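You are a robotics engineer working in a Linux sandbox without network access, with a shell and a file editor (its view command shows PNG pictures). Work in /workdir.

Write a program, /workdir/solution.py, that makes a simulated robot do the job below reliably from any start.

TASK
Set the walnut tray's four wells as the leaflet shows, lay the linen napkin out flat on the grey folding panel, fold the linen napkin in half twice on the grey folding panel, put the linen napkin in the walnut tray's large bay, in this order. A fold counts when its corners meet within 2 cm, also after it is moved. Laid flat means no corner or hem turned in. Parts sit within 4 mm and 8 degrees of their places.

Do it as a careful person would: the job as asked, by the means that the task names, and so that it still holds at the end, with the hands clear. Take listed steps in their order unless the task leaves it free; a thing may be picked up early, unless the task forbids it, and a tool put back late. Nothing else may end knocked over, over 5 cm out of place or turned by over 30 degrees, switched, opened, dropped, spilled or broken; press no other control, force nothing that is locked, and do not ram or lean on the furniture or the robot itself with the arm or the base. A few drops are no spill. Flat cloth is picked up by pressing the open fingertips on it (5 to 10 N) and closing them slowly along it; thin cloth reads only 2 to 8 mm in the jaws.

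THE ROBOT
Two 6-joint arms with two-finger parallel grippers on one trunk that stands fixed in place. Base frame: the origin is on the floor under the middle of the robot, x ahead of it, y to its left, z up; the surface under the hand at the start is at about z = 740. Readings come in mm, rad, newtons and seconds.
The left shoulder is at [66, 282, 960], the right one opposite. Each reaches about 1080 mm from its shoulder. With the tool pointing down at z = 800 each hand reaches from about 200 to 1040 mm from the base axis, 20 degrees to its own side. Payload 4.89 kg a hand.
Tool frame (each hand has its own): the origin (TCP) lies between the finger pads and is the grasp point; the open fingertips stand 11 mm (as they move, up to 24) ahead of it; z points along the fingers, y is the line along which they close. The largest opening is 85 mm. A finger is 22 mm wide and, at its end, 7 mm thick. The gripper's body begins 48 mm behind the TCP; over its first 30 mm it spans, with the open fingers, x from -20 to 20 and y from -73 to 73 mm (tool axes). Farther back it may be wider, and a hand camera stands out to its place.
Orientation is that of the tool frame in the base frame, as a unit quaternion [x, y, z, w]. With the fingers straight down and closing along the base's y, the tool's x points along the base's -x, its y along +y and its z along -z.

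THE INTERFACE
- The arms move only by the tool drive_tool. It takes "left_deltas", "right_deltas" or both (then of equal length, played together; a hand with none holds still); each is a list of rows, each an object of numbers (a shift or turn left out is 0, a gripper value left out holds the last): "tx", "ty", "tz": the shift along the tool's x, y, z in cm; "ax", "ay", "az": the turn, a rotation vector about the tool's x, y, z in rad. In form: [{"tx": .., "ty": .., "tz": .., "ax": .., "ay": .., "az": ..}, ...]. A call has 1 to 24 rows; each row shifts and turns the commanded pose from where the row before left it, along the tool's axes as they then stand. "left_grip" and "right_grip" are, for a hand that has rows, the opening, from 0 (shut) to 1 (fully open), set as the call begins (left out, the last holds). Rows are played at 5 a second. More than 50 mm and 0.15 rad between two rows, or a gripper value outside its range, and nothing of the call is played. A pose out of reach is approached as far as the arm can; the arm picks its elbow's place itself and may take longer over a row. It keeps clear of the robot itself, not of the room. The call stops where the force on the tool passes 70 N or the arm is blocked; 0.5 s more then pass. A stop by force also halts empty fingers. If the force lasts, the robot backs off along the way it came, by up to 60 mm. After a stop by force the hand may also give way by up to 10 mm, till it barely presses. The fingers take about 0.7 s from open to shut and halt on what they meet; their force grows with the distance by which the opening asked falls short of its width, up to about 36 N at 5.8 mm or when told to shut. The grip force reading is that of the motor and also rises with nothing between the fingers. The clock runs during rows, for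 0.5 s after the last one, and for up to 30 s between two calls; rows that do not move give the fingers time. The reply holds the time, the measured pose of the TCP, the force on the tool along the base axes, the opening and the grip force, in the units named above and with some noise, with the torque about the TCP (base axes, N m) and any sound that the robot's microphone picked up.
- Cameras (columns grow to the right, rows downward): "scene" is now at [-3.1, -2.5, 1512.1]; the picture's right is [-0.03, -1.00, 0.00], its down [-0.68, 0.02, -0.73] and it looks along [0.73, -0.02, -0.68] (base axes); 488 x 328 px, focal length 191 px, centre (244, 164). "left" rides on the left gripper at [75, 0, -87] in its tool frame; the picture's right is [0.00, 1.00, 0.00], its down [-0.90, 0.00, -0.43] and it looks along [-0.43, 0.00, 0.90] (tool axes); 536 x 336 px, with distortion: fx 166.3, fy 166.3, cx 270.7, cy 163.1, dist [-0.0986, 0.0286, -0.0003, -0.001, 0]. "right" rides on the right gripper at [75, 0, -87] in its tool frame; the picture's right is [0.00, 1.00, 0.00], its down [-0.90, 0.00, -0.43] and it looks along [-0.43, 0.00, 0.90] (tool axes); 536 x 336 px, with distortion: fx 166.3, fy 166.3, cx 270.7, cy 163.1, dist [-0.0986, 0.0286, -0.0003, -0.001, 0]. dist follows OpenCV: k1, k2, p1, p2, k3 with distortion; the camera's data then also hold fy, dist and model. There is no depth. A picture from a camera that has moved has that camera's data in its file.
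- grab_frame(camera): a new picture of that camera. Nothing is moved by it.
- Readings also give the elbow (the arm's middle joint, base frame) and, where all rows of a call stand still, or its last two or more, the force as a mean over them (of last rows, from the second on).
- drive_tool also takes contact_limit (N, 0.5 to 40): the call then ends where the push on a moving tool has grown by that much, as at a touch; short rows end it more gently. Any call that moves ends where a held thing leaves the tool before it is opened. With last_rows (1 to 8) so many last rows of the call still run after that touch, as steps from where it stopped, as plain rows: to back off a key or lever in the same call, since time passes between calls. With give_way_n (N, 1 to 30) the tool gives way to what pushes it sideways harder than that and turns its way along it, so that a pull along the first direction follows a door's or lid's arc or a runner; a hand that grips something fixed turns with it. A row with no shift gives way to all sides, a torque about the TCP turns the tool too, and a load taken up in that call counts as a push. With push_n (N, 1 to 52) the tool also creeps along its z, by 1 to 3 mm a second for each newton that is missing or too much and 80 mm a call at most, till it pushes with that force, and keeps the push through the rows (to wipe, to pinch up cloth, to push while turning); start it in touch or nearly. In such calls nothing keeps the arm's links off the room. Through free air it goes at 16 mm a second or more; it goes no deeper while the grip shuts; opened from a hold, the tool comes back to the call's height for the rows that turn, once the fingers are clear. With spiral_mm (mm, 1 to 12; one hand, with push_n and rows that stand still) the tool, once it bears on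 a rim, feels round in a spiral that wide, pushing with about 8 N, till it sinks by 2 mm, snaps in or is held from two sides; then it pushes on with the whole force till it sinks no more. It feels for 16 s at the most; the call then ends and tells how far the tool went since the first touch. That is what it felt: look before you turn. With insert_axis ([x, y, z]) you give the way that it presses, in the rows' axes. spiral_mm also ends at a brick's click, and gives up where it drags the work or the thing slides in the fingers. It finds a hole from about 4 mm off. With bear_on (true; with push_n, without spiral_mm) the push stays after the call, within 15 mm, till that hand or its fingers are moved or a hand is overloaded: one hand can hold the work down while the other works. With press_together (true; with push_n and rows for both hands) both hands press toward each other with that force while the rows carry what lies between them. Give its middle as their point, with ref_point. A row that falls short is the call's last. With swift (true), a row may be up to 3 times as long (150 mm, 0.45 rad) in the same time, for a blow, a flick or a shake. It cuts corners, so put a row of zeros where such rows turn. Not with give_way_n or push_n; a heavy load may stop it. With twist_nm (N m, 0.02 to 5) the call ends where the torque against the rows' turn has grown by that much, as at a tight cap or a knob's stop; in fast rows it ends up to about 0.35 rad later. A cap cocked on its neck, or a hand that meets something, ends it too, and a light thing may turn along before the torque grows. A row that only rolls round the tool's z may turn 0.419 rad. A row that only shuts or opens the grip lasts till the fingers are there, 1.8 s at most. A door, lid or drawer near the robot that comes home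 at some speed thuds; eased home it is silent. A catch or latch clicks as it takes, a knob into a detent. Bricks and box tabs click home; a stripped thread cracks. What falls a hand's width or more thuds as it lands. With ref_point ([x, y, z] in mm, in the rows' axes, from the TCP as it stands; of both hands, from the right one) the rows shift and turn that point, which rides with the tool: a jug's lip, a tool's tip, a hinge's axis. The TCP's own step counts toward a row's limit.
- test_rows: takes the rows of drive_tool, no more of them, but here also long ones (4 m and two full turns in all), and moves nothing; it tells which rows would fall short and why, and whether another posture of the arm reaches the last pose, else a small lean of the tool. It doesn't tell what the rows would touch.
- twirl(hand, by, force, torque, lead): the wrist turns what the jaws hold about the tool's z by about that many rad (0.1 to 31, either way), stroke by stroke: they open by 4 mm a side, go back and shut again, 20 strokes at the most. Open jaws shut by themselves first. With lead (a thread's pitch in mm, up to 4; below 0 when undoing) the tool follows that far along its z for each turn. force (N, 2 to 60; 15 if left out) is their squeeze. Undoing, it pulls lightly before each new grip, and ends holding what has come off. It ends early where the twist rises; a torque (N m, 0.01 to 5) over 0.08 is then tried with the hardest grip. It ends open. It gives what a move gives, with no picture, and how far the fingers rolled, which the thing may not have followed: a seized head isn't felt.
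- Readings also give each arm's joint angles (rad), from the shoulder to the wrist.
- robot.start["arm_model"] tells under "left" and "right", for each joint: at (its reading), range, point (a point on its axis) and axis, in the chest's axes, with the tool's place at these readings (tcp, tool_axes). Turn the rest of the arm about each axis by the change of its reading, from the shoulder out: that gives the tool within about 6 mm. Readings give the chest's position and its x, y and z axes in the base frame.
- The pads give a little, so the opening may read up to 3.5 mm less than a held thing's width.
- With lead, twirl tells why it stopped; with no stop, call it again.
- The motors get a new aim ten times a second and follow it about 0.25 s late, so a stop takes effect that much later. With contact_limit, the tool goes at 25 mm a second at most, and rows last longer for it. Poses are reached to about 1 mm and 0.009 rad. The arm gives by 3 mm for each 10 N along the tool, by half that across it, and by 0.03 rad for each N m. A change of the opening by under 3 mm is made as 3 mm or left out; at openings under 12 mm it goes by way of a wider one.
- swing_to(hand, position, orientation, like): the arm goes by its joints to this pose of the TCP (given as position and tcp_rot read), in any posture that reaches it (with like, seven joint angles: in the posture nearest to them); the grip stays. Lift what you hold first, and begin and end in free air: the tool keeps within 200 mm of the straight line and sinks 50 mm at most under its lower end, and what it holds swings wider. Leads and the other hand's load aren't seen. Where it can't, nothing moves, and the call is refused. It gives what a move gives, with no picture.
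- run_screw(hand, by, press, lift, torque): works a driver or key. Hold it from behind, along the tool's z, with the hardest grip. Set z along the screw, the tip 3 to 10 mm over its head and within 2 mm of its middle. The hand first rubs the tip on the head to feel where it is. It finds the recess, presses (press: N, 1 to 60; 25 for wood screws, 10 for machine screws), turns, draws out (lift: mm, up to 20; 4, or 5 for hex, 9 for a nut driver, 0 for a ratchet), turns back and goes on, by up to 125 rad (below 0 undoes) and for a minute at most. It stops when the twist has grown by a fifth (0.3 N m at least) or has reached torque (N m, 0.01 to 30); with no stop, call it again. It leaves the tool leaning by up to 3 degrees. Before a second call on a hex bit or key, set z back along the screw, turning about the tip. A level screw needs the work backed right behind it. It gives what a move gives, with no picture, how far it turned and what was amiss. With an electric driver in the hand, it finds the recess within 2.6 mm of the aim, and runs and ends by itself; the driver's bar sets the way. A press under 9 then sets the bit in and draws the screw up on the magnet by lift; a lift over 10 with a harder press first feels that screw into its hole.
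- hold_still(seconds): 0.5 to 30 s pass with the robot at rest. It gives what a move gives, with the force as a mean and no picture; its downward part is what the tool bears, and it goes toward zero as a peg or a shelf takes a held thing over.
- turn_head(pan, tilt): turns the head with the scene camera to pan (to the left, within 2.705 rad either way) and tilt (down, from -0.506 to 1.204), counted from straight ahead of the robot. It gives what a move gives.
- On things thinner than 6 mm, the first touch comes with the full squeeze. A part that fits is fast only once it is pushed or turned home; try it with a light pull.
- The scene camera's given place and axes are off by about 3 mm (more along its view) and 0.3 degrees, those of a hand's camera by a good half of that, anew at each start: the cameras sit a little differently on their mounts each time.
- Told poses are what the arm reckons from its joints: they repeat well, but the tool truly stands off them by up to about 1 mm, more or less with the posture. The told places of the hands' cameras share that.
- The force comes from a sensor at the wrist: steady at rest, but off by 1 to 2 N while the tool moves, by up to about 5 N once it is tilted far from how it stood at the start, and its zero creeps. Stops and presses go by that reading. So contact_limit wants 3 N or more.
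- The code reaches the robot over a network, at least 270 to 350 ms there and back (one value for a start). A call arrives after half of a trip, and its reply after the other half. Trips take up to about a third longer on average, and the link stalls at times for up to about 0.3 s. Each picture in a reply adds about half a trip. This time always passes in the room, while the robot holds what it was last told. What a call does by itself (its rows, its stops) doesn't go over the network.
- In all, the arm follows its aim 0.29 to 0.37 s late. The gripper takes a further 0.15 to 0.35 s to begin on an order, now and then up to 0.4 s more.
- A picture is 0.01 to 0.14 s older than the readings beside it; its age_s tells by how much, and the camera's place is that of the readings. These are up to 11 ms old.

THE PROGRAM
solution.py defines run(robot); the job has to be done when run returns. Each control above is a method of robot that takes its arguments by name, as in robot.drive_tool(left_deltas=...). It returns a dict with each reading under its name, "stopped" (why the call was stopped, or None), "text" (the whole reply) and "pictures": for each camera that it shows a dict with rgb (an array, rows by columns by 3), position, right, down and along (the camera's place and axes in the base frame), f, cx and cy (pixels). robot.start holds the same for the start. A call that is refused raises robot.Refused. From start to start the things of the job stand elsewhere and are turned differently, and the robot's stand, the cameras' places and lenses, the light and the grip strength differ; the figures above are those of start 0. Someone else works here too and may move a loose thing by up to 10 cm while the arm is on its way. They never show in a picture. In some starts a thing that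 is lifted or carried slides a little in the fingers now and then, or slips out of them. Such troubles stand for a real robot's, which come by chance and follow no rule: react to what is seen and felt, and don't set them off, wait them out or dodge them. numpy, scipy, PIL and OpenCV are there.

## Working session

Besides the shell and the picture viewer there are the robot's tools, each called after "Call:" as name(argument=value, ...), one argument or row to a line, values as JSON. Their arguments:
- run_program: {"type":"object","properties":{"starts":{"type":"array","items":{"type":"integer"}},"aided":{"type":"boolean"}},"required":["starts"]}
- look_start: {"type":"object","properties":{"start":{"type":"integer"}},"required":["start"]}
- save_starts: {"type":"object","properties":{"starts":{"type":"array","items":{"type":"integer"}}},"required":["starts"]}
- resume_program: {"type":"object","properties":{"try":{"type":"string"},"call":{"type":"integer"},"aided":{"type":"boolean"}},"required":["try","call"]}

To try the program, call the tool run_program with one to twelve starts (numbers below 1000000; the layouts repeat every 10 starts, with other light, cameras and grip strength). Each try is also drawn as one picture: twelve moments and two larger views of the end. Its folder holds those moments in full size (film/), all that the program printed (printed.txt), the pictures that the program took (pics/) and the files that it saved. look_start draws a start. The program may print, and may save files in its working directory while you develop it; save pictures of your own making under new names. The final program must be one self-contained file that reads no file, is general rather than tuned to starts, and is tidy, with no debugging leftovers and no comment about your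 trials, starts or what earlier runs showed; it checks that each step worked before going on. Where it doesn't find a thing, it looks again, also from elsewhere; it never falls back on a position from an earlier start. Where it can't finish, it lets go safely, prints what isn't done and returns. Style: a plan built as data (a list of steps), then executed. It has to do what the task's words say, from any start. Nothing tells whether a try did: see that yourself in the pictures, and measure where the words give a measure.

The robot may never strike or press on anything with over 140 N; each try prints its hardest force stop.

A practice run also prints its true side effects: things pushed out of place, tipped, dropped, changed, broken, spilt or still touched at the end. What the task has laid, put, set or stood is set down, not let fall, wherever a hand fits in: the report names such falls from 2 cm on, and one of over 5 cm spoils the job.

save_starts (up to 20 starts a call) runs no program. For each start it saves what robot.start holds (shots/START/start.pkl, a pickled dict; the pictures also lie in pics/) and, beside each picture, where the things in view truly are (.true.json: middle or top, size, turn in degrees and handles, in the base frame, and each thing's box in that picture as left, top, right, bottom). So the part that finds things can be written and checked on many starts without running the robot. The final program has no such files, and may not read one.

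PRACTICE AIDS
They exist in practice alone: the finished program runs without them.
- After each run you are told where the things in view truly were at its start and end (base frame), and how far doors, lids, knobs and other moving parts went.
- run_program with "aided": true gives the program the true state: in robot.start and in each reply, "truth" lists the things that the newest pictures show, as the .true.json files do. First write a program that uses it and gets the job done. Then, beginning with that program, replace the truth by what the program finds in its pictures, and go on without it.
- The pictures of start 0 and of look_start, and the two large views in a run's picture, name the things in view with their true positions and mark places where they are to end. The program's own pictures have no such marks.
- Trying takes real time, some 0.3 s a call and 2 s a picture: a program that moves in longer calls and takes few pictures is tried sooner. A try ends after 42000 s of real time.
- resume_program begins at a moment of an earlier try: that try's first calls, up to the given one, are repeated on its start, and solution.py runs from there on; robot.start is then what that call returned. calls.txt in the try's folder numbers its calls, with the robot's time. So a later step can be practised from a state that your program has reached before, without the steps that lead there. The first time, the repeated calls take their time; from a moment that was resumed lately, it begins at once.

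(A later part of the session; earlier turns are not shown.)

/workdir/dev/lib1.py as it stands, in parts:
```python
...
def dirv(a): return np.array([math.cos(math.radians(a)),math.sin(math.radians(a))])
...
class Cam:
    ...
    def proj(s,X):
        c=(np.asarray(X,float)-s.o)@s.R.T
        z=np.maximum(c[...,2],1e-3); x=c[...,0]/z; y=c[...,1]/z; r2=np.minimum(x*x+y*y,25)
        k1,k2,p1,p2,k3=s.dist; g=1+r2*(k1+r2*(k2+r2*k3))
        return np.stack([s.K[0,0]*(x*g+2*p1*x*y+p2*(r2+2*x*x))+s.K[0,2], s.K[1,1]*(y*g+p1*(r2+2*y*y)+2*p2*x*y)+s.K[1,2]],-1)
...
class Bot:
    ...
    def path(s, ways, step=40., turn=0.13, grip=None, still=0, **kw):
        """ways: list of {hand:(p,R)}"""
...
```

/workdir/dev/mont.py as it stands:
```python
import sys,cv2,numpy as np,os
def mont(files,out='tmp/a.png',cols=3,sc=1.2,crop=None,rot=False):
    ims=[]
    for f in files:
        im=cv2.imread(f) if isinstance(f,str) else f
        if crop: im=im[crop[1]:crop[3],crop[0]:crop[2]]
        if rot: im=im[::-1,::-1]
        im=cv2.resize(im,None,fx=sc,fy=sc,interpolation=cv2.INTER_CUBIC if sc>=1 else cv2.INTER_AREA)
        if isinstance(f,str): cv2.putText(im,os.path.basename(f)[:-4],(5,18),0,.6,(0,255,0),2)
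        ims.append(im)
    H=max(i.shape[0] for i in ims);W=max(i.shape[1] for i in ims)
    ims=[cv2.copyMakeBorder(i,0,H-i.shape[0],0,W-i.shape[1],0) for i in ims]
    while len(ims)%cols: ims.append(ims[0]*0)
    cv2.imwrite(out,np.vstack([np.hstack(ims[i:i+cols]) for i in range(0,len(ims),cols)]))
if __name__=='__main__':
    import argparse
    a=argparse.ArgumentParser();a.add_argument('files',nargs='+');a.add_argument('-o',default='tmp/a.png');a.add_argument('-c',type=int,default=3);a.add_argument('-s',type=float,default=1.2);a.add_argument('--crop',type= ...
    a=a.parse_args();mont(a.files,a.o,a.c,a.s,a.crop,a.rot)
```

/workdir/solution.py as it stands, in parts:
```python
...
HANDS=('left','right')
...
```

View /workdir/tmp/a.png

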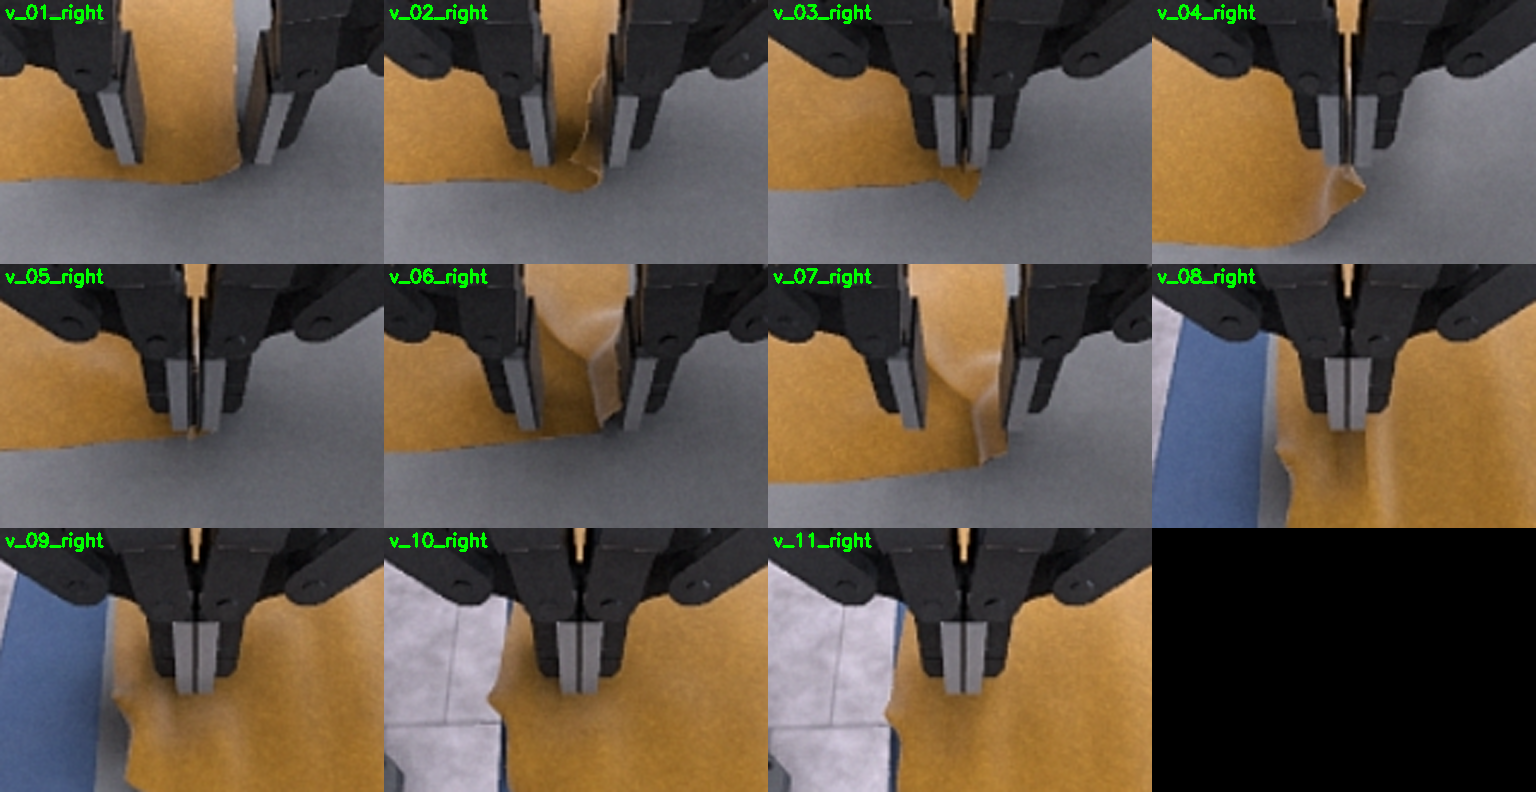

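```bash
cd /workdir && python3 dev/mont.py runs/011_start8/v_03_left.png runs/011_start0/v_03_left.png runs/011_start3/v_03_left.png runs/011_start0/v_04_left.png runs/011_start0/v_05_right.png runs/013_start8/v_12_top.png -c 3 -s 1
```

```text
(no output)
```

View /workdir/tmp/a.png

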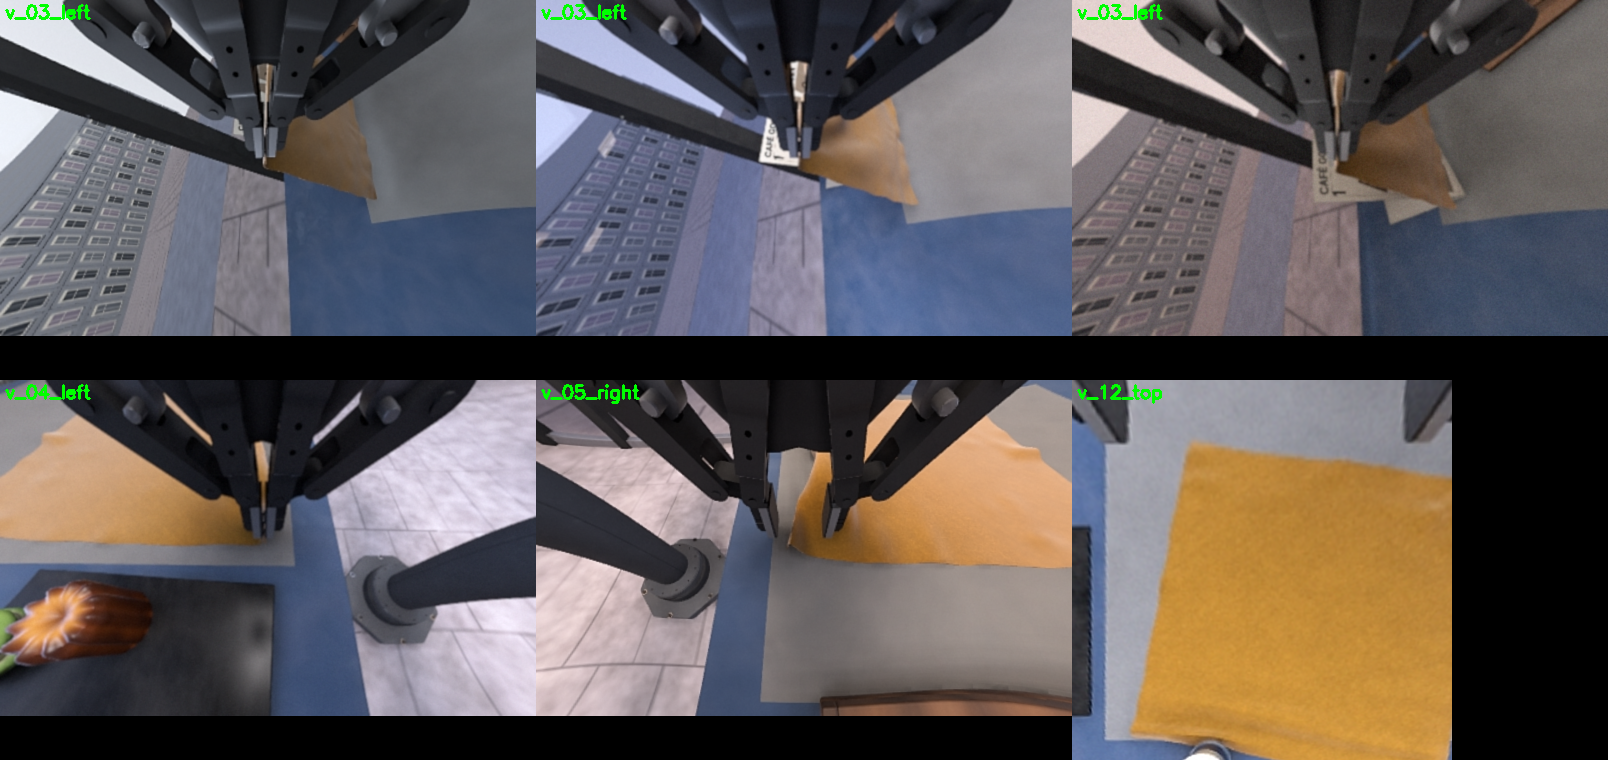

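```bash
cd /workdir
cat > dev/t1.py <<'E'
import sys; sys.path.insert(0,'dev')
from lib1 import *
from mont import mont
ims=[]
for s in (20,21,25,29):
    S=pickle.load(open(f'runs/010_start{s}/survey.pkl','rb'))
    for tag in ('R2','R3'):
        d=S[tag]; k=Cam(d['pic']); T=d['truth']; t=[t for t in T if t['name']=='walnut tray'][0]
        c=np.array(t['centre'][:2]); u=dirv(t['yaw']); v=dirv(t['yaw']+90)
        V,U=np.meshgrid(np.arange(170,-170,-1.),np.arange(-150,150,1.),indexing='ij')
        X=np.concatenate([c+U[...,None]*u+V[...,None]*v,U[...,None]*0+757],-1)
        uv=k.proj(X).astype(np.float32); im=cv2.remap(k.rgb,uv[...,0],uv[...,1],cv2.INTER_CUBIC)[...,::-1].copy()
        ims.append(im); print(s,tag,np.round(k.o))
mont(ims,cols=4,sc=1.3)
E
python3 dev/t1.py
```

```text
20 R2 [ 768. -431. 1007.]
20 R3 [ 856. -425.  894.]
21 R2 [ 800. -444. 1008.]
21 R3 [ 683. -522.  895.]
25 R2 [ 766. -617. 1006.]
25 R3 [ 769. -503.  894.]
29 R2 [ 797. -484. 1006.]
29 R3 [ 875. -438.  894.]
```

View /workdir/tmp/a.png

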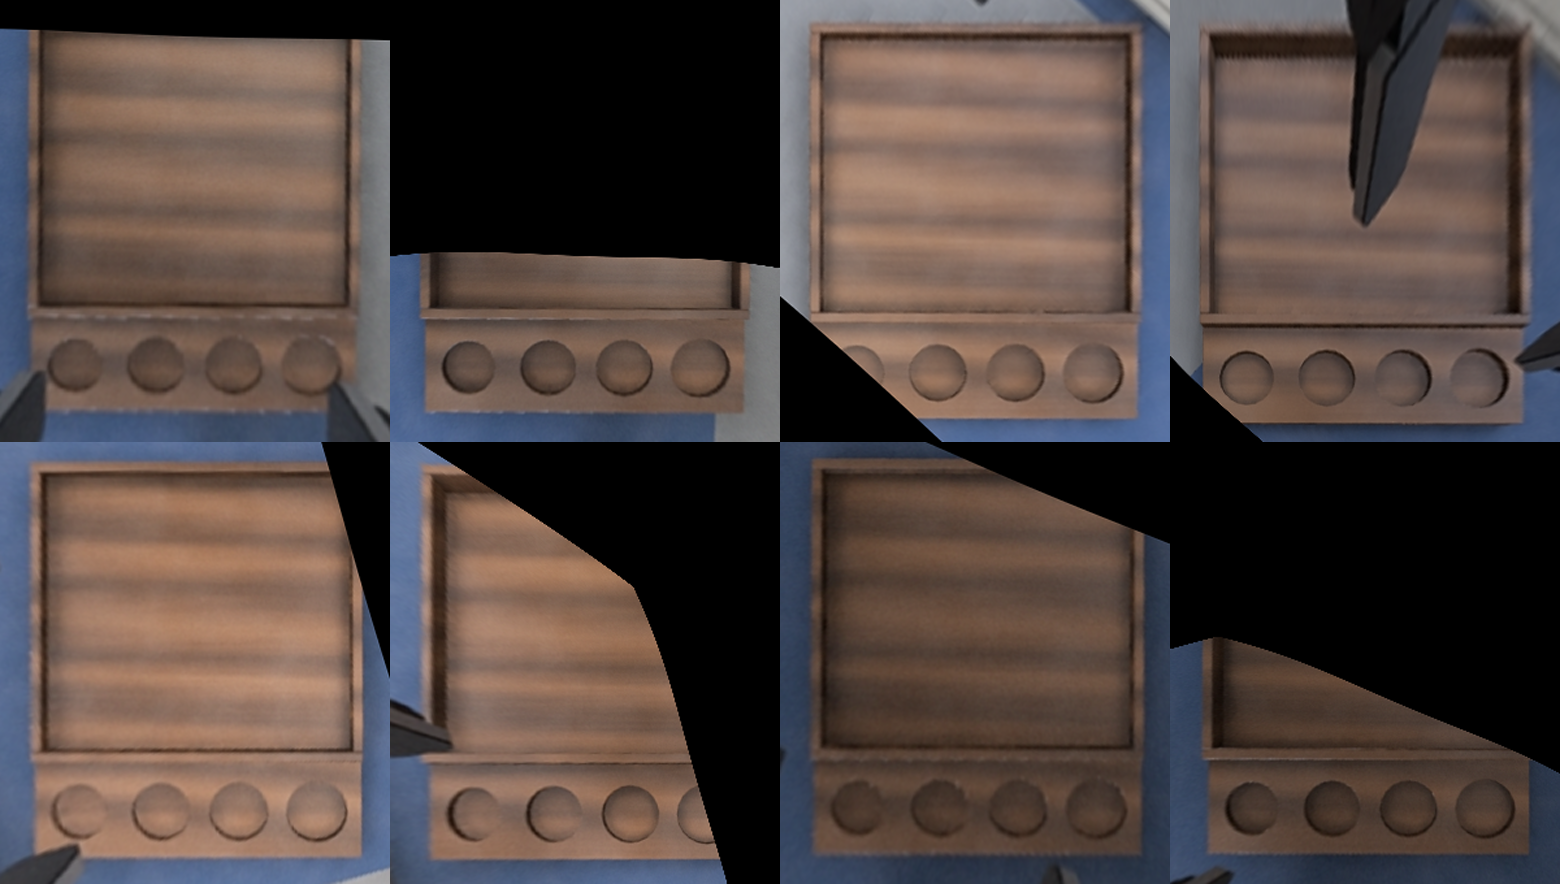

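```bash
cd /workdir && cat > dev/t2.py <<'E'
import sys; sys.path.insert(0,'dev')
from lib1 import *
from mont import mont
from scipy.optimize import minimize
from scipy.ndimage import map_coordinates, gaussian_filter
Z=751
res=[];acc=[]
for s in range(20,30):
    S=pickle.load(open(f'runs/010_start{s}/survey.pkl','rb'))
    for tag in ('R3','R4'):
        d=S[tag]; k=Cam(d['pic']); T=d['truth']; t=[t for t in T if t['name']=='walnut tray'][0]
        c=np.array(t['centre'][:2]); u=dirv(t['yaw']); v=dirv(t['yaw']+90)
        V,U=np.meshgrid(np.arange(-60,-170,-.5),np.arange(-145,145,.5),indexing='ij')
        X=np.concatenate([c+U[...,None]*u+V[...,None]*v,U[...,None]*0+Z],-1)
        uv=k.proj(X).astype(np.float32); im=cv2.remap(k.rgb,uv[...,0],uv[...,1],cv2.INTER_CUBIC)
        g=gaussian_filter(np.log(im.astype(float).mean(-1)+5),1.2)
        a=np.linspace(0,2*np.pi,90,endpoint=False); ca,sa=np.cos(a),np.sin(a)
        def sc(p):
            f=lambda r: map_coordinates(g,[(-60-(p[1]+r*sa))*2,(p[0]+r*ca+145)*2],order=1)
            return -np.clip(f(p[2]+.7)-f(p[2]-.7),-.08,.12).mean()
        out=[]
        for u0 in (-93,-30,30,91):
            best=min(((sc((u0+i,-117+j,r)),(u0+i,-117+j,r)) for i in range(-6,7,1) for j in range(-5,6,1) for r in (20,21,22,23,24)))
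            r=minimize(sc,best[1],method='Nelder-Mead',options=dict(initial_simplex=np.array(best[1])+np.vstack([np.zeros(3),np.eye(3)*.5]),xatol=.03))
            out.append(list(r.x)+[-r.fun])
        out=np.array(out)
        if out[:,3].min()>0.04: res.append(out); acc.append(im[...,::-1].copy())
        print(s,tag,np.round(out[:,0],1),np.round(out[:,1],1),np.round(out[:,2],1),np.round(out[:,3],2)) if s<23 else 0
res=np.array(res); print(len(res)); print(np.round(np.median(res,0),2)); print(np.round(np.median(np.diff(res[:,:,0],axis=1),0),2))
mont(acc[:6],cols=2,sc=1.3)
E
python3 dev/t2.py
```

```text
20 R3 [-94.8 -29.9  31.3  92.3] [-115.9 -115.9 -116.1 -116.5] [22.  22.1 23.  24.1] [0.12 0.12 0.12 0.11]
20 R4 [-95.7 -32.   29.6  91.5] [-117.3 -118.  -119.2 -118.9] [21.4 22.  23.2 24.6] [0.12 0.12 0.11 0.07]
21 R3 [-93.2 -28.6  33.2  94.6] [-117.1 -117.9 -117.7 -118. ] [22.1 22.9 23.6 24.4] [0.12 0.11 0.09 0.09]
21 R4 [-93.  -28.6  32.8  94.8] [-116.6 -116.5 -116.4 -116.5] [22.2 23.  23.7 24.6] [0.07 0.11 0.1  0.09]
22 R3 [-93.5 -27.9  35.   95.3] [-114.6 -115.1 -115.  -115.9] [22.2 23.4 23.  24.2] [0.09 0.1  0.12 0.07]
22 R4 [-97.4 -32.2  30.   93.1] [-116.9 -117.3 -117.  -117.7] [22.6 23.9 23.2 24.6] [0.1  0.11 0.12 0.11]
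20
[[-9.3820e+01 -1.1724e+02  2.2080e+01  1.0000e-01]
 [-2.9090e+01 -1.1795e+02  2.3000e+01  1.1000e-01]
 [ 3.2400e+01 -1.1764e+02  2.3130e+01  1.1000e-01]
 [ 9.3610e+01 -1.1833e+02  2.4320e+01  1.0000e-01]]
[64.5  61.74 61.34]
```

View /workdir/tmp/a.png

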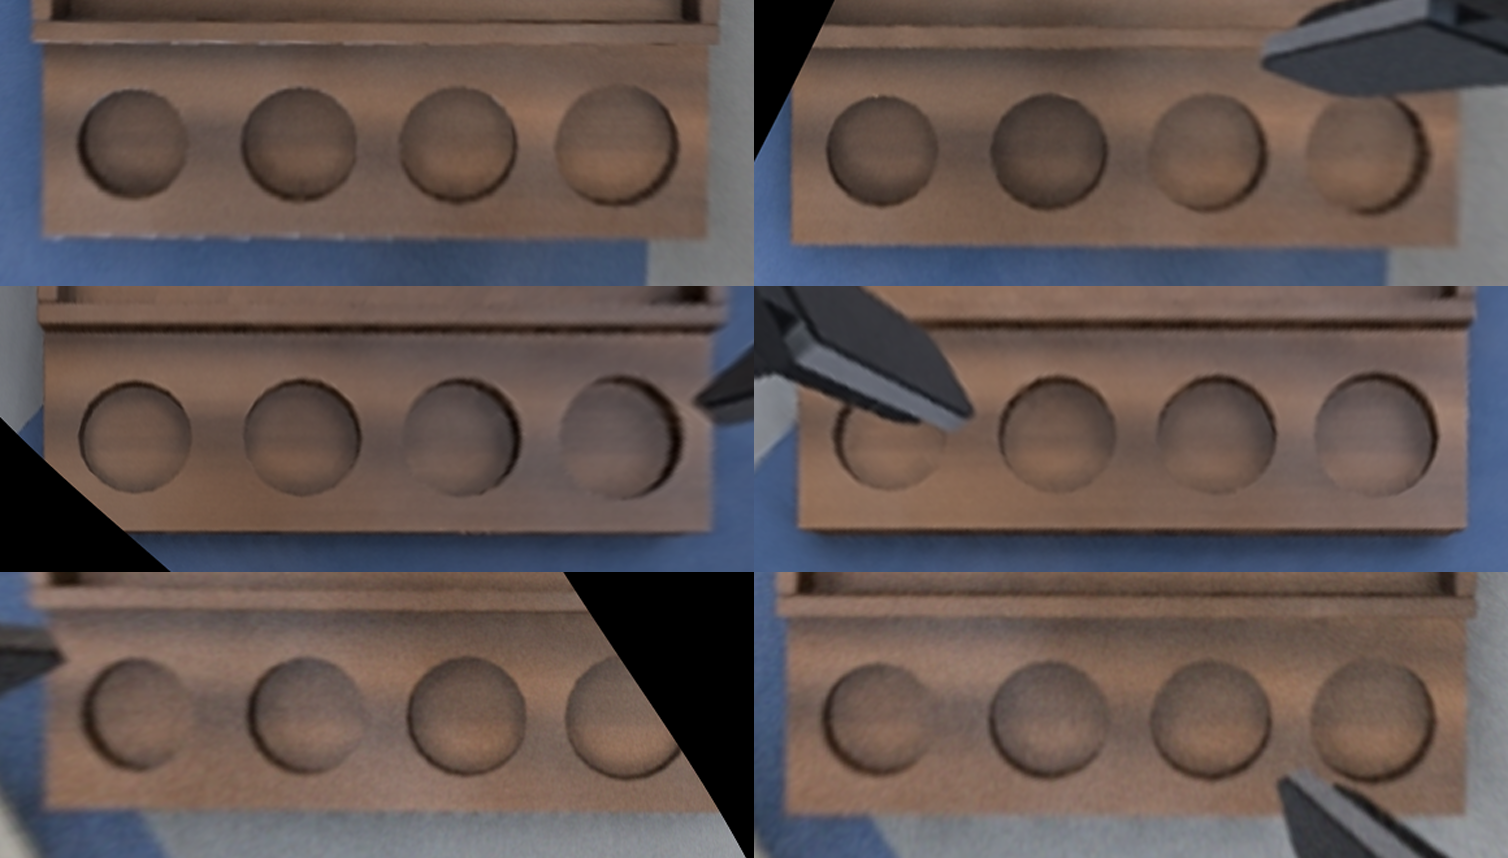

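```bash
cd /workdir
python3 - <<'E'
import sys; sys.path.insert(0,'dev')
from lib1 import *
from mont import mont
ims=[]
for s in (21,22,24,27):
    S=pickle.load(open(f'runs/010_start{s}/survey.pkl','rb'))
    for tag in ('L0','L3','R0'):
        ims.append(S[tag]['pic']['rgb'][::-1,::-1,::-1].copy())
        if s==21: print(tag,np.round(S[tag]['pic']['position']))
mont(ims,cols=3,sc=1)
S=pickle.load(open('shots/0/start.pkl','rb'))
print([j['range'] for j in S['arm_model']['right']['joints']] if 'joints' in S['arm_model']['right'] else S['arm_model']['right'].keys())
E
```

```text
L0 [ 725.  282. 1137.]
L3 [ 665.  231. 1008.]
R0 [ 744. -400. 1138.]
dict_keys(['at', 'range', 'point', 'axis', 'slides', 'tcp', 'tool_axes'])
```

View /workdir/tmp/a.png

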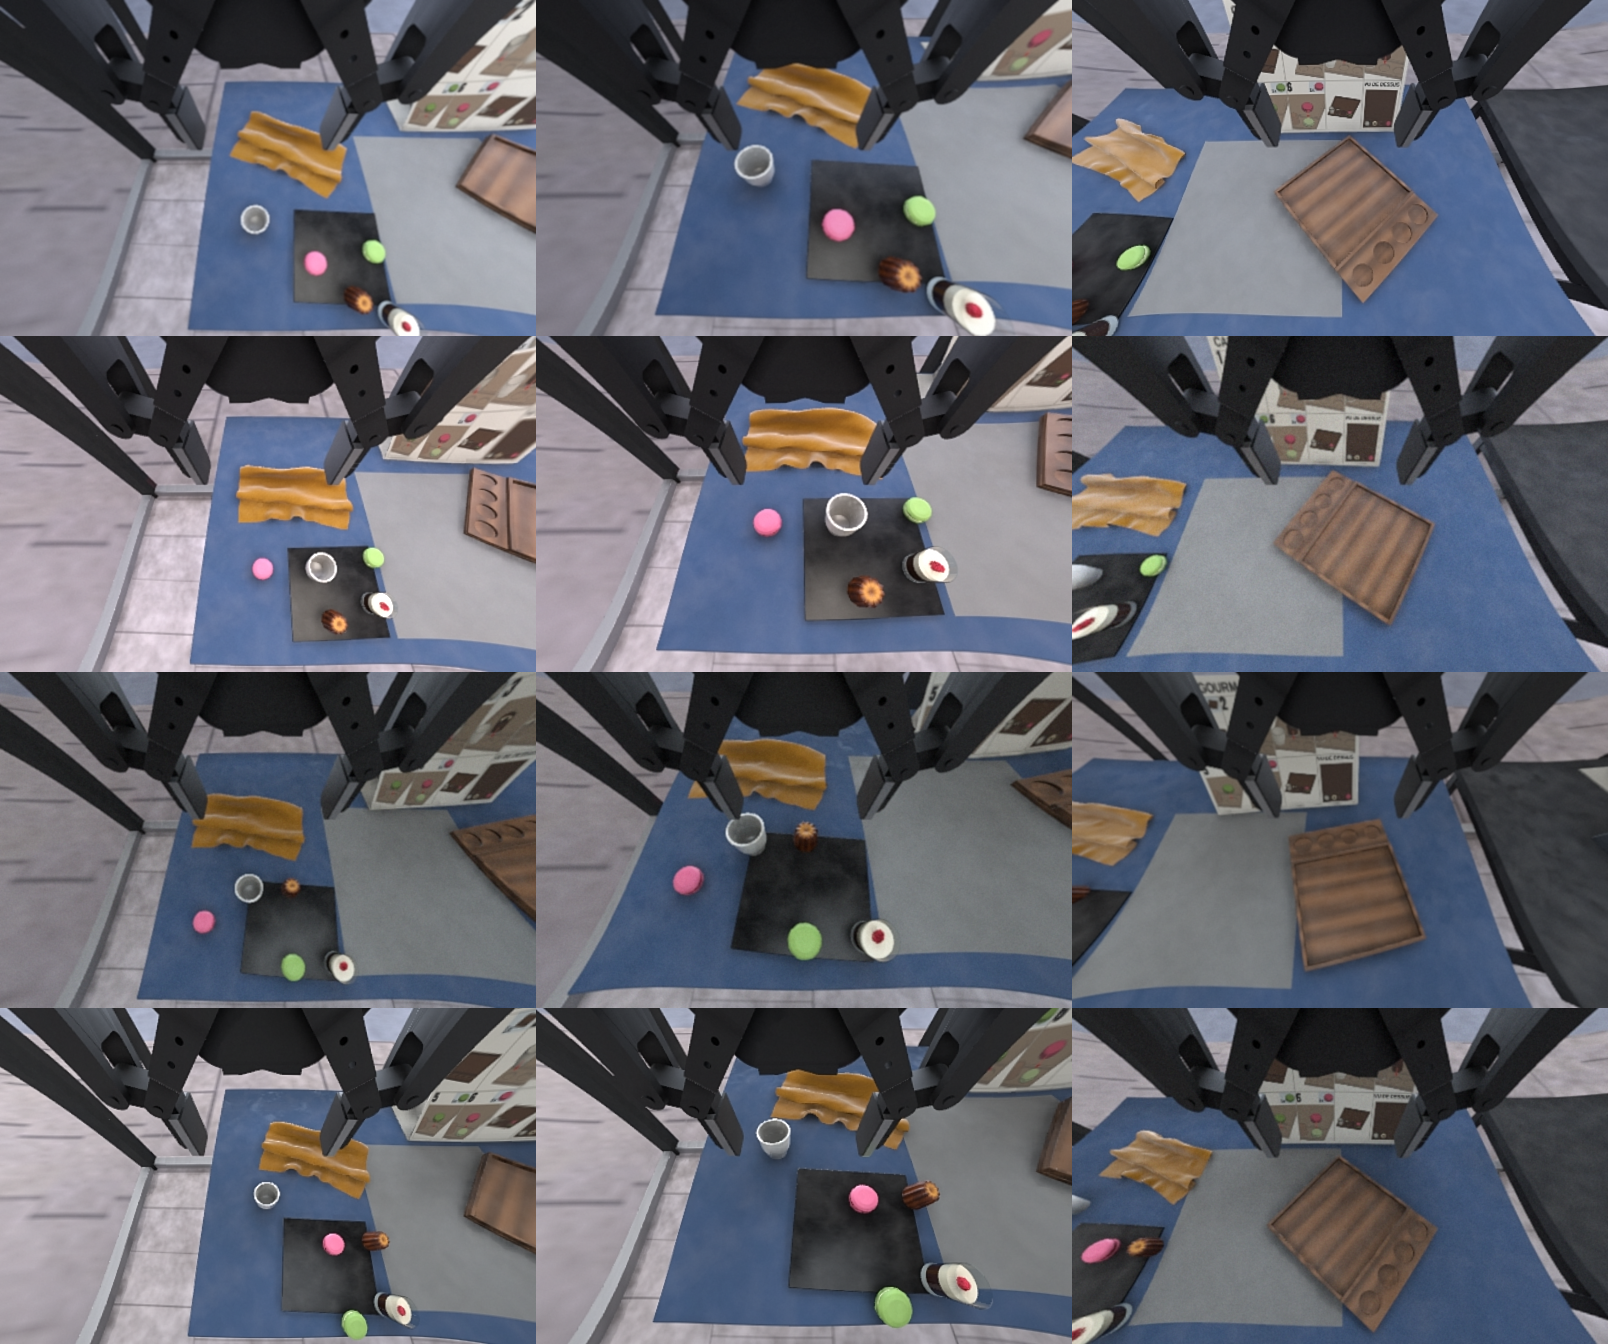

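```bash
cd /workdir && python3 - <<'E'
import pickle,json,numpy as np
for s in (0,1,5,13):
    S=pickle.load(open(f'shots/{s}/start.pkl','rb'))
    print(s,S['chest position'],S['left_position'],S['right_position'],S['head pan, tilt'])
print(np.round(S['arm_model']['right']['range'],2).tolist())
print([k for k in S.keys()]); print([k for k in S['pictures']['left'].keys()])
import glob
for s in range(10):
    T=json.load(open(glob.glob(f'shots/{s}/pics/*scene*.true.json')[0]))['things']
    print(s,[(t['name'][:3],[int(x) for x in t['centre'][:2]],t.get('tilt'),int(t['foot_top_z'][0])) for t in T if 'foot_top_z' in t and t['name'][:3] not in('wal','lea')])
E
```

```text
0 [0.0, 0.2, 960.0] [704.6, 313.2, 1028.2] [653.8, -216.7, 1001.1] [-0.03, 0.749]
1 [-0.1, -0.0, 959.9] [534.0, 170.6, 1043.8] [637.9, -450.6, 1013.0] [-0.164, 0.766]
5 [0.1, 0.0, 960.0] [548.0, 118.3, 983.2] [613.3, -490.3, 1042.3] [-0.094, 0.71]
13 [-0.0, 0.2, 960.1] [525.3, 293.2, 985.8] [624.0, -322.1, 1021.4] [0.014, 0.616]
[[-2.97, 2.97], [-1.66, 1.95], [0.0, 0.0], [0.03, 2.86], [-1.15, 4.76], [-2.97, 2.97], [-3.05, 3.05]]
['stopped', 'text', 'clock', 'left_position', 'left_tcp_rot', 'left_contact_force', 'left_wrist_torque', 'left_opening', 'left_gripper_force', 'left_joint angles', 'left_elbow', 'right_position', 'right_tcp_rot', 'right_contact_force', 'right_wrist_torque', 'right_opening', 'right_gripper_force', 'right_joint angles', 'right_elbow', 'chest position', 'chest axes', 'head pan, tilt', 'pictures', 'arm_model']
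['position', 'right', 'down', 'along', 'f', 'cx', 'cy', 'fy', 'dist', 'model', 'age_s', 'rgb']
0 [('esp', [742, 311], 0, 745), ('mou', [641, 291], 0, 745), ('flu', [738, 148], 0, 745), ('pis', [805, 165], 0, 745), ('ras', [764, 431], 0, 740), ('sla', [730, 215], 0, 740)]
1 [('esp', [787, 299], 0, 740), ('mou', [602, 34], 9, 739), ('flu', [635, 100], 0, 745), ('pis', [720, 43], 0, 745), ('ras', [702, 174], 0, 745), ('sla', [718, 116], 0, 740)]
2 [('esp', [759, 170], 0, 745), ('mou', [687, 55], 0, 745), ('flu', [657, 146], 0, 745), ('pis', [782, 32], 0, 745), ('ras', [762, 287], 0, 740), ('sla', [717, 128], 0, 740)]
3 [('esp', [630, 159], 0, 745), ('mou', [868, 385], 0, 740), ('flu', [795, 299], 0, 745), ('pis', [800, 197], 0, 745), ('ras', [770, 423], 0, 740), ('sla', [715, 230], 0, 740)]
4 [('esp', [789, 310], 0, 745), ('mou', [645, 137], 0, 745), ('flu', [797, 220], 0, 745), ('pis', [643, 223], 0, 745), ('ras', [724, 409], 0, 740), ('sla', [716, 220], 0, 740)]
5 [('esp', [720, 334], 0, 740), ('mou', [609, -87], 0, 740), ('flu', [707, 234], 9, 739), ('pis', [858, 271], 0, 740), ('ras', [648, 72], 0, 745), ('sla', [717, 121], 0, 740)]
6 [('esp', [689, 170], 0, 745), ('mou', [649, 73], 0, 745), ('flu', [645, 261], 0, 740), ('pis', [768, 23], 0, 745), ('ras', [715, 279], 0, 740), ('sla', [723, 110], 0, 740)]
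7 [('esp', [857, 275], 0, 740), ('mou', [633, 32], 10, 738), ('flu', [757, 32], 13, 740), ('pis', [604, 108], 11, 738), ('ras', [753, 128], 0, 745), ('sla', [716, 140], 0, 740)]
8 [('esp', [789, 337], 0, 745), ('mou', [599, 54], 0, 740), ('flu', [695, 462], 0, 740), ('pis', [692, 348], 0, 745), ('ras', [627, 279], 15, 735), ('sla', [730, 272], 0, 740)]
9 [('esp', [660, 376], 13, 736), ('mou', [790, 420], 0, 740), ('flu', [619, 277], 9, 739), ('pis', [748, 249], 0, 745), ('ras', [638, 191], 0, 745), ('sla', [728, 264], 0, 740)]
```

```bash
mkdir -p /workdir/src && cd /workdir && cat > src/a_core.py <<'E'
"""Plate a cafe gourmand: desserts into the tray's wells, then a twice-folded napkin into its bay.

Lengths are in mm, angles in degrees, all in the robot's base frame.
"""
import itertools
import math
from collections import namedtuple

import cv2
import numpy as np
from scipy import ndimage, optimize
from scipy.spatial.transform import Rotation

LEFT, RIGHT = HANDS = ("left", "right")
TABLE = 740.0
UP = np.array([0.0, 0.0, 1.0])
FULLY_OPEN = 85.0
SHOULDER = {LEFT: np.array([60.0, 420.0, 960.0]), RIGHT: np.array([60.0, -420.0, 960.0])}
REST = {LEFT: (600.0, 400.0, 980.0), RIGHT: (600.0, -480.0, 980.0)}


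class Trouble(Exception):
    """A step did not work."""


# ---------------------------------------------------------------- geometry

Pose = namedtuple("Pose", "at axes")


def unit(v):
    return np.asarray(v, float) / np.linalg.norm(v)


def heading(v):
    return math.degrees(math.atan2(v[1], v[0]))


def toward(angle):
    return np.array([math.cos(math.radians(angle)), math.sin(math.radians(angle))])


def across(v):
    """The vector a quarter turn to the left of v."""
    return np.array([-v[1], v[0]])


def wrapped(angle):
    return (angle + 180.0) % 360.0 - 180.0


def gap(a, b):
    return float(np.linalg.norm(np.asarray(a, float)[:2] - np.asarray(b, float)[:2]))


def point(xy, z):
    """Points with the x and y of xy at the height z."""
    xy = np.asarray(xy, float)[..., :2]
    return np.concatenate([xy, np.broadcast_to(z, xy.shape[:-1])[..., None]], -1)


def tool_axes(yaw, lean=0.0, lean_to=None):
    """Fingers down, the camera on the side opposite to yaw, the fingers leaning toward lean_to."""
    upright = Rotation.from_euler("z", yaw, degrees=True).as_matrix() @ np.diag([-1.0, 1.0, -1.0])
    hinge = point(-across(toward(yaw if lean_to is None else lean_to)), 0.0)
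    return Rotation.from_rotvec(hinge * math.radians(lean)).as_matrix() @ upright


def finger_length(opening):
    """How far the fingertips stand ahead of the TCP."""
    return 24.0 - 13.0 * (opening / FULLY_OPEN) ** 2.6


def posture(hand, pose):
    """The span from shoulder to wrist and the roll of the last joint that a pose asks for."""
    along = pose.axes[:, 2]
    wrist = pose.at - 242.0 * along - SHOULDER[hand]
    swing = math.degrees(math.asin(min(1.0, 134.0 / math.hypot(wrist[0], wrist[1]))))
    side = point(across(toward(heading(wrist) + (swing if hand == LEFT else -swing))), 0.0)
    link = unit(np.cross(along, side))
    ahead = -pose.axes[:, 0]
    roll = math.degrees(math.atan2(np.cross(link, ahead) @ -along, link @ ahead))
    return float(np.linalg.norm(wrist - side * (wrist @ side) - 100.0 * link)), roll


def reaches(hand, pose, span_limit=798.0):
    span, roll = posture(hand, pose)
    return span < span_limit and abs(roll) < 160.0


def raised(pose, by):
    return Pose(pose.at + by * UP, pose.axes)


def at_height(pose, z):
    return Pose(point(pose.at, z), pose.axes)


# ---------------------------------------------------------------- the robot

class View:
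    """One picture with the camera that took it."""

    def __init__(self, picture, shift=(0.0, 0.0, 0.0)):
        self.rgb = np.asarray(picture["rgb"], np.float32)
        self.origin = np.array(picture["position"], float) + shift
        self.axes = np.array([picture["right"], picture["down"], picture["along"]], float)
        self.focal = np.array([picture["f"], picture.get("fy") or picture["f"]])
        self.centre = np.array([picture["cx"], picture["cy"]], float)
        self.dist = np.zeros(5) if picture.get("dist") is None else np.array(picture["dist"], float)

    def pixels(self, points):
        local = (np.asarray(points, float) - self.origin) @ self.axes.T
        x, y = np.moveaxis(local[..., :2] / np.maximum(local[..., 2:], 1e-3), -1, 0)
        r2 = np.minimum(x * x + y * y, 25.0)
        k1, k2, p1, p2, k3 = self.dist
        radial = 1 + r2 * (k1 + r2 * (k2 + r2 * k3))
        bent = np.stack([x * radial + 2 * p1 * x * y + p2 * (r2 + 2 * x * x),
                         y * radial + 2 * p2 * x * y + p1 * (r2 + 2 * y * y)], -1)
        return bent * self.focal + self.centre


class Rig:
    """The two arms and their cameras."""

    def __init__(self, robot):
        self.robot = robot
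        self.readings = robot.start

    def pose(self, hand):
        return Pose(np.array(self.readings[hand + "_position"], float),
                    Rotation.from_quat(self.readings[hand + "_tcp_rot"]).as_matrix())

    def opening(self, hand):
        return self.readings[hand + "_opening"]

    def force(self, hand):
        return np.array(self.readings[hand + "_contact_force"], float)

    def _play(self, rows, grip, how):
        """Play rows for one or both hands; gives the reason for a stop, or None."""
        count = len(next(iter(rows.values())))
        for first in range(0, count, 24):
            call = {hand + "_deltas": rows[hand][first:first + 24] for hand in rows}
            if grip is not None and first == 0:
                call.update({hand + "_grip": min(grip / FULLY_OPEN, 1.0) for hand in rows})
            self.readings = self.robot.drive_tool(**call, **how)
            if self.readings["stopped"]:
                return self.readings["stopped"]
        return None

    @staticmethod
    def _turn(hand, start, end):
        """The turn between two poses, the way round that keeps the last joint within its range."""
        turn = Rotation.from_matrix(start.axes.T @ end.axes).as_rotvec()
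        if abs(posture(hand, end)[1] - posture(hand, start)[1] + math.degrees(turn[2])) > 180.0:
            turn = turn - 2 * math.pi * unit(turn)
        return turn

    def follow(self, stations, step=45.0, grip=None, settle=0, **how):
        """Go in straight lines through stations, each a {hand: pose}, in rows of at most step mm."""
        here = {hand: self.pose(hand) for hand in stations[0]}
        rows = {hand: [] for hand in here}
        for station in stations:
            turns = {hand: self._turn(hand, here[hand], station[hand]) for hand in here}
            count = math.ceil(max(max(np.linalg.norm(station[hand].at - here[hand].at) / step,
                                      np.linalg.norm(turns[hand]) / 0.145, 1.0) for hand in here))
            for hand, (at, axes) in here.items():
                shift, turn = (station[hand].at - at) / count / 10.0, turns[hand] / count
                for _ in range(count):
                    values = [*(axes.T @ shift), *turn]
                    rows[hand].append(dict(zip(("tx", "ty", "tz", "ax", "ay", "az"), map(float, values))))
                    axes = axes @ Rotation.from_rotvec(turn).as_matrix()
            here = station
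        return self._play({hand: rows[hand] + [{}] * settle for hand in rows}, grip, how)

    def move(self, hand, *poses, **how):
        return self.follow([{hand: pose} for pose in poses], **how)

    def stay(self, hands, rows, grip=None, **how):
        return self._play({hand: [{}] * rows for hand in hands}, grip, how)

    def travel(self, goals, clear=880.0, **how):
        """Take empty hands to {hand: pose}, crossing no lower than the height clear."""
        def lifted(poses):
            return {hand: at_height(pose, max(pose.at[2], clear)) for hand, pose in poses.items()}
        here = {hand: self.pose(hand) for hand in goals}
        if min(pose.at[2] for pose in here.values()) < clear - 30.0:
            self.follow([lifted(here)])
        low = min(pose.at[2] for pose in goals.values()) < clear
        stop = self.follow([lifted(goals)] * low + [goals], **how)
        if stop:
            raise Trouble(f"the arm was stopped on its way: {stop}")

    def rest(self, *hands):
        away = {hand: Pose(np.array(REST[hand]), tool_axes(0.0)) for hand in hands
                if np.linalg.norm(self.pose(hand).at - REST[hand]) > 20.0}
        if away:
            self.travel(away, grip=FULLY_OPEN)

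    def view(self, camera):
        return View(self.robot.grab_frame(camera=camera)["pictures"][camera])
E
cat > dev/aid.py <<'E'


# ---------------------------------------------------------------- dev helpers
import pickle
SHOTS=[]; TRUTH={}
def _take(T):
    T=T.get('things') if isinstance(T,dict) else T
    for t in T or []: TRUTH[t['name']]=t
def _view(self,camera,tag=None):
    r=self.robot.grab_frame(camera=camera); _take(r.get('truth'))
    if tag: SHOTS.append(dict(tag=tag,cam=camera,pic=r['pictures'][camera],truth=dict(TRUTH),pose=tuple(self.pose(camera)) if camera!='scene' else None,op=self.opening(camera) if camera!='scene' else None))
    return View(r['pictures'][camera])
Rig.view=_view
def dump():
    pickle.dump(SHOTS,open('shots.pkl','wb'))
def layout():
    return {92:0,-48:1,147:2,-165:3,103:4,164:5,-95:6,-41:7,109:8,113:9}[int(round(TRUTH['walnut tray']['yaw']))]
def top(v,x0,x1,y0,y1,z=740,res=1.):
    X,Y=np.meshgrid(np.arange(x1,x0,-res),np.arange(y1,y0,-res),indexing='ij')
    uv=v.pixels(np.stack([X,Y,X*0+z],-1)).astype(np.float32)
    return cv2.remap(v.rgb,uv[...,0],uv[...,1],cv2.INTER_CUBIC).clip(0,255).astype(np.uint8)
E
cat > dev/f1.py <<'E'

ITEMS=[('espresso tumbler',56,56,24,-93.5,747),('mousse glass',46,52,18,-29,747),('fluted cake',42,41,10,32.5,747),('pistachio macaron',44,23,7,93.5,747),('raspberry macaron',44,23,6,93.5,770)]
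def vantage(hand,xy,z,yaw):
    for d in (0,20,-20,40,-40,60,-60,90,-90,120,-120,150,-150,180):
        R=tool_axes(yaw+d); p=Pose(point(xy,z)-R@[75,0,-87],R)
        if reaches(hand,p): return p
def hold_pose(xy,foot,w,tipz,yaw,lean):
    R=tool_axes(yaw,lean); return Pose(point(xy,foot+tipz+finger_length(w)*math.cos(math.radians(lean))+11*abs(math.sin(math.radians(lean)))),R)
def free_yaw(hand,xy,others,lean,want):
    best=None
    for yaw in range(-180,180,10):
        p=hold_pose(xy,745,44,10,yaw,lean)
        if not(reaches(hand,p) and reaches(hand,raised(p,100))): continue
        a=across(toward(yaw)); c=min([gap(xy+a*s,o) for o in others for s in(-55,-35,35,55)]+[65])
        sc=c-abs(wrapped(yaw-want))*.05
        if best is None or sc>best[0]: best=(sc,yaw)
    return best and best[1]
def pick(rig,hand,it,yaw,lean,sq):
    name,w,h,tz=it[:4]; t=TRUTH[name]; xy=np.array(t['centre'][:2])
    rig.travel({hand:vantage(hand,xy,935,yaw)},grip=85,clear=850); rig.view(hand,'pick '+name)
    t=TRUTH[name]; xy=np.array(t['centre'][:2]); foot=max(t['foot_top_z'][0],740)+(3 if t['tilt'] else 0)
    g=hold_pose(xy,foot,w,tz,yaw,lean)
    s=rig.move(hand,at_height(g,845),raised(g,h-tz+8),grip=min(w+22,85)) or rig.move(hand,g,step=15)
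    rig.stay([hand],3,grip=w-sq if sq else 0); o=rig.opening(hand); gf=rig.readings[hand+'_gripper_force']
    s=s or rig.move(hand,raised(g,72-(foot-740)),step=20); rig.view(hand,'held '+name)
    print(name[:4],hand[0],'op',o,gf,rig.opening(hand),s or '',end=' | ')
    return g.at[2]-foot
def place(rig,hand,it,xy,foot,dz,yaw,lean):
    name,w,h,tz=it[:4]; g=Pose(point(xy,foot+dz),tool_axes(yaw,lean))
    s=rig.move(hand,at_height(g,rig.pose(hand).at[2]),step=40) or rig.move(hand,raised(g,10),step=20) or rig.move(hand,raised(g,6))
    if s: print('STOP',s)
    rig.view(hand,'low '+name)
    s=rig.move(hand,raised(g,-8),step=1.2,contact_limit=3.5)
    print('dz',np.round(rig.pose(hand).at-g.at,1).tolist(),round(rig.force(hand)[2],1),end=' | ')
    rig.stay([hand],2,grip=w+12); rig.move(hand,raised(g,h-tz+15),step=25)
def run(robot):
    rig=Rig(robot); _take(robot.start['truth']); L=layout(); sq=0 if L%2 else 4
    rig.travel({LEFT:Pose(np.array([780,200,1050.]),tool_axes(0)),RIGHT:Pose(np.array([830,-440,1050.]),tool_axes(0))}); rig.view(LEFT,'survey'); rig.view(RIGHT,'survey')
    rig.rest(LEFT)
    for it in ITEMS:
        name,w,h,tz,u0,seat=it; T=TRUTH['walnut tray']; u=toward(T['yaw']); well=np.array(T['centre'][:2])+u0*u-117.5*across(u)
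        opts=sorted((2*abs(l)+abs(d)+.02*abs(wrapped(T['yaw']+s+d)),wrapped(T['yaw']+s+d),l) for s in(0,180) for d in(0,15,-15,30,-30,45,-45) for l in range(-20,21,4)
            if all(reaches(RIGHT,raised(hold_pose(well,seat,w,tz,T['yaw']+s+d,l),z)) for z in(0,75)))
        _,yaw,lean=opts[0]
        others=lambda:[np.array(TRUTH[o[0]]['centre'][:2]) for o in ITEMS if o is not it]
        xy=np.array(TRUTH[name]['centre'][:2]); y0=free_yaw(RIGHT,xy,others(),lean,yaw)
        if y0 is None or TRUTH[name]['tilt'] or not reaches(RIGHT,hold_pose(xy,745,w,tz,0,0),780):
            y0=free_yaw(LEFT,xy,others(),0,0); dz=pick(rig,LEFT,it,y0,0,sq)
            xy=np.array([760,TRUTH['grey folding panel']['top'][1]+130]); place(rig,LEFT,it,xy,740,dz,y0,0); rig.rest(LEFT)
            y0=free_yaw(RIGHT,xy,others(),lean,yaw)
        if it is ITEMS[0]:
            for k in(-40,40): rig.travel({RIGHT:vantage(RIGHT,np.array(T['centre'][:2])-117.5*across(u),935,k*2)},clear=850); rig.view(RIGHT,'wells')
        dz=pick(rig,RIGHT,it,y0,lean,sq); place(rig,RIGHT,it,well,seat,dz,yaw,lean)
        rig.travel({RIGHT:vantage(RIGHT,well,935,yaw)},clear=850,grip=85); rig.view(RIGHT,'set '+name)
        t=TRUTH[name]; print('END',round(yaw),lean,np.round(np.array(t['centre'][:2])-well).tolist(),t['foot_top_z'][0],t['tilt'])
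    rig.rest(*HANDS); dump()
E
cat src/a_core.py dev/aid.py dev/f1.py > solution.py; python3 -c "import solution"
```

```text
(no output)
```

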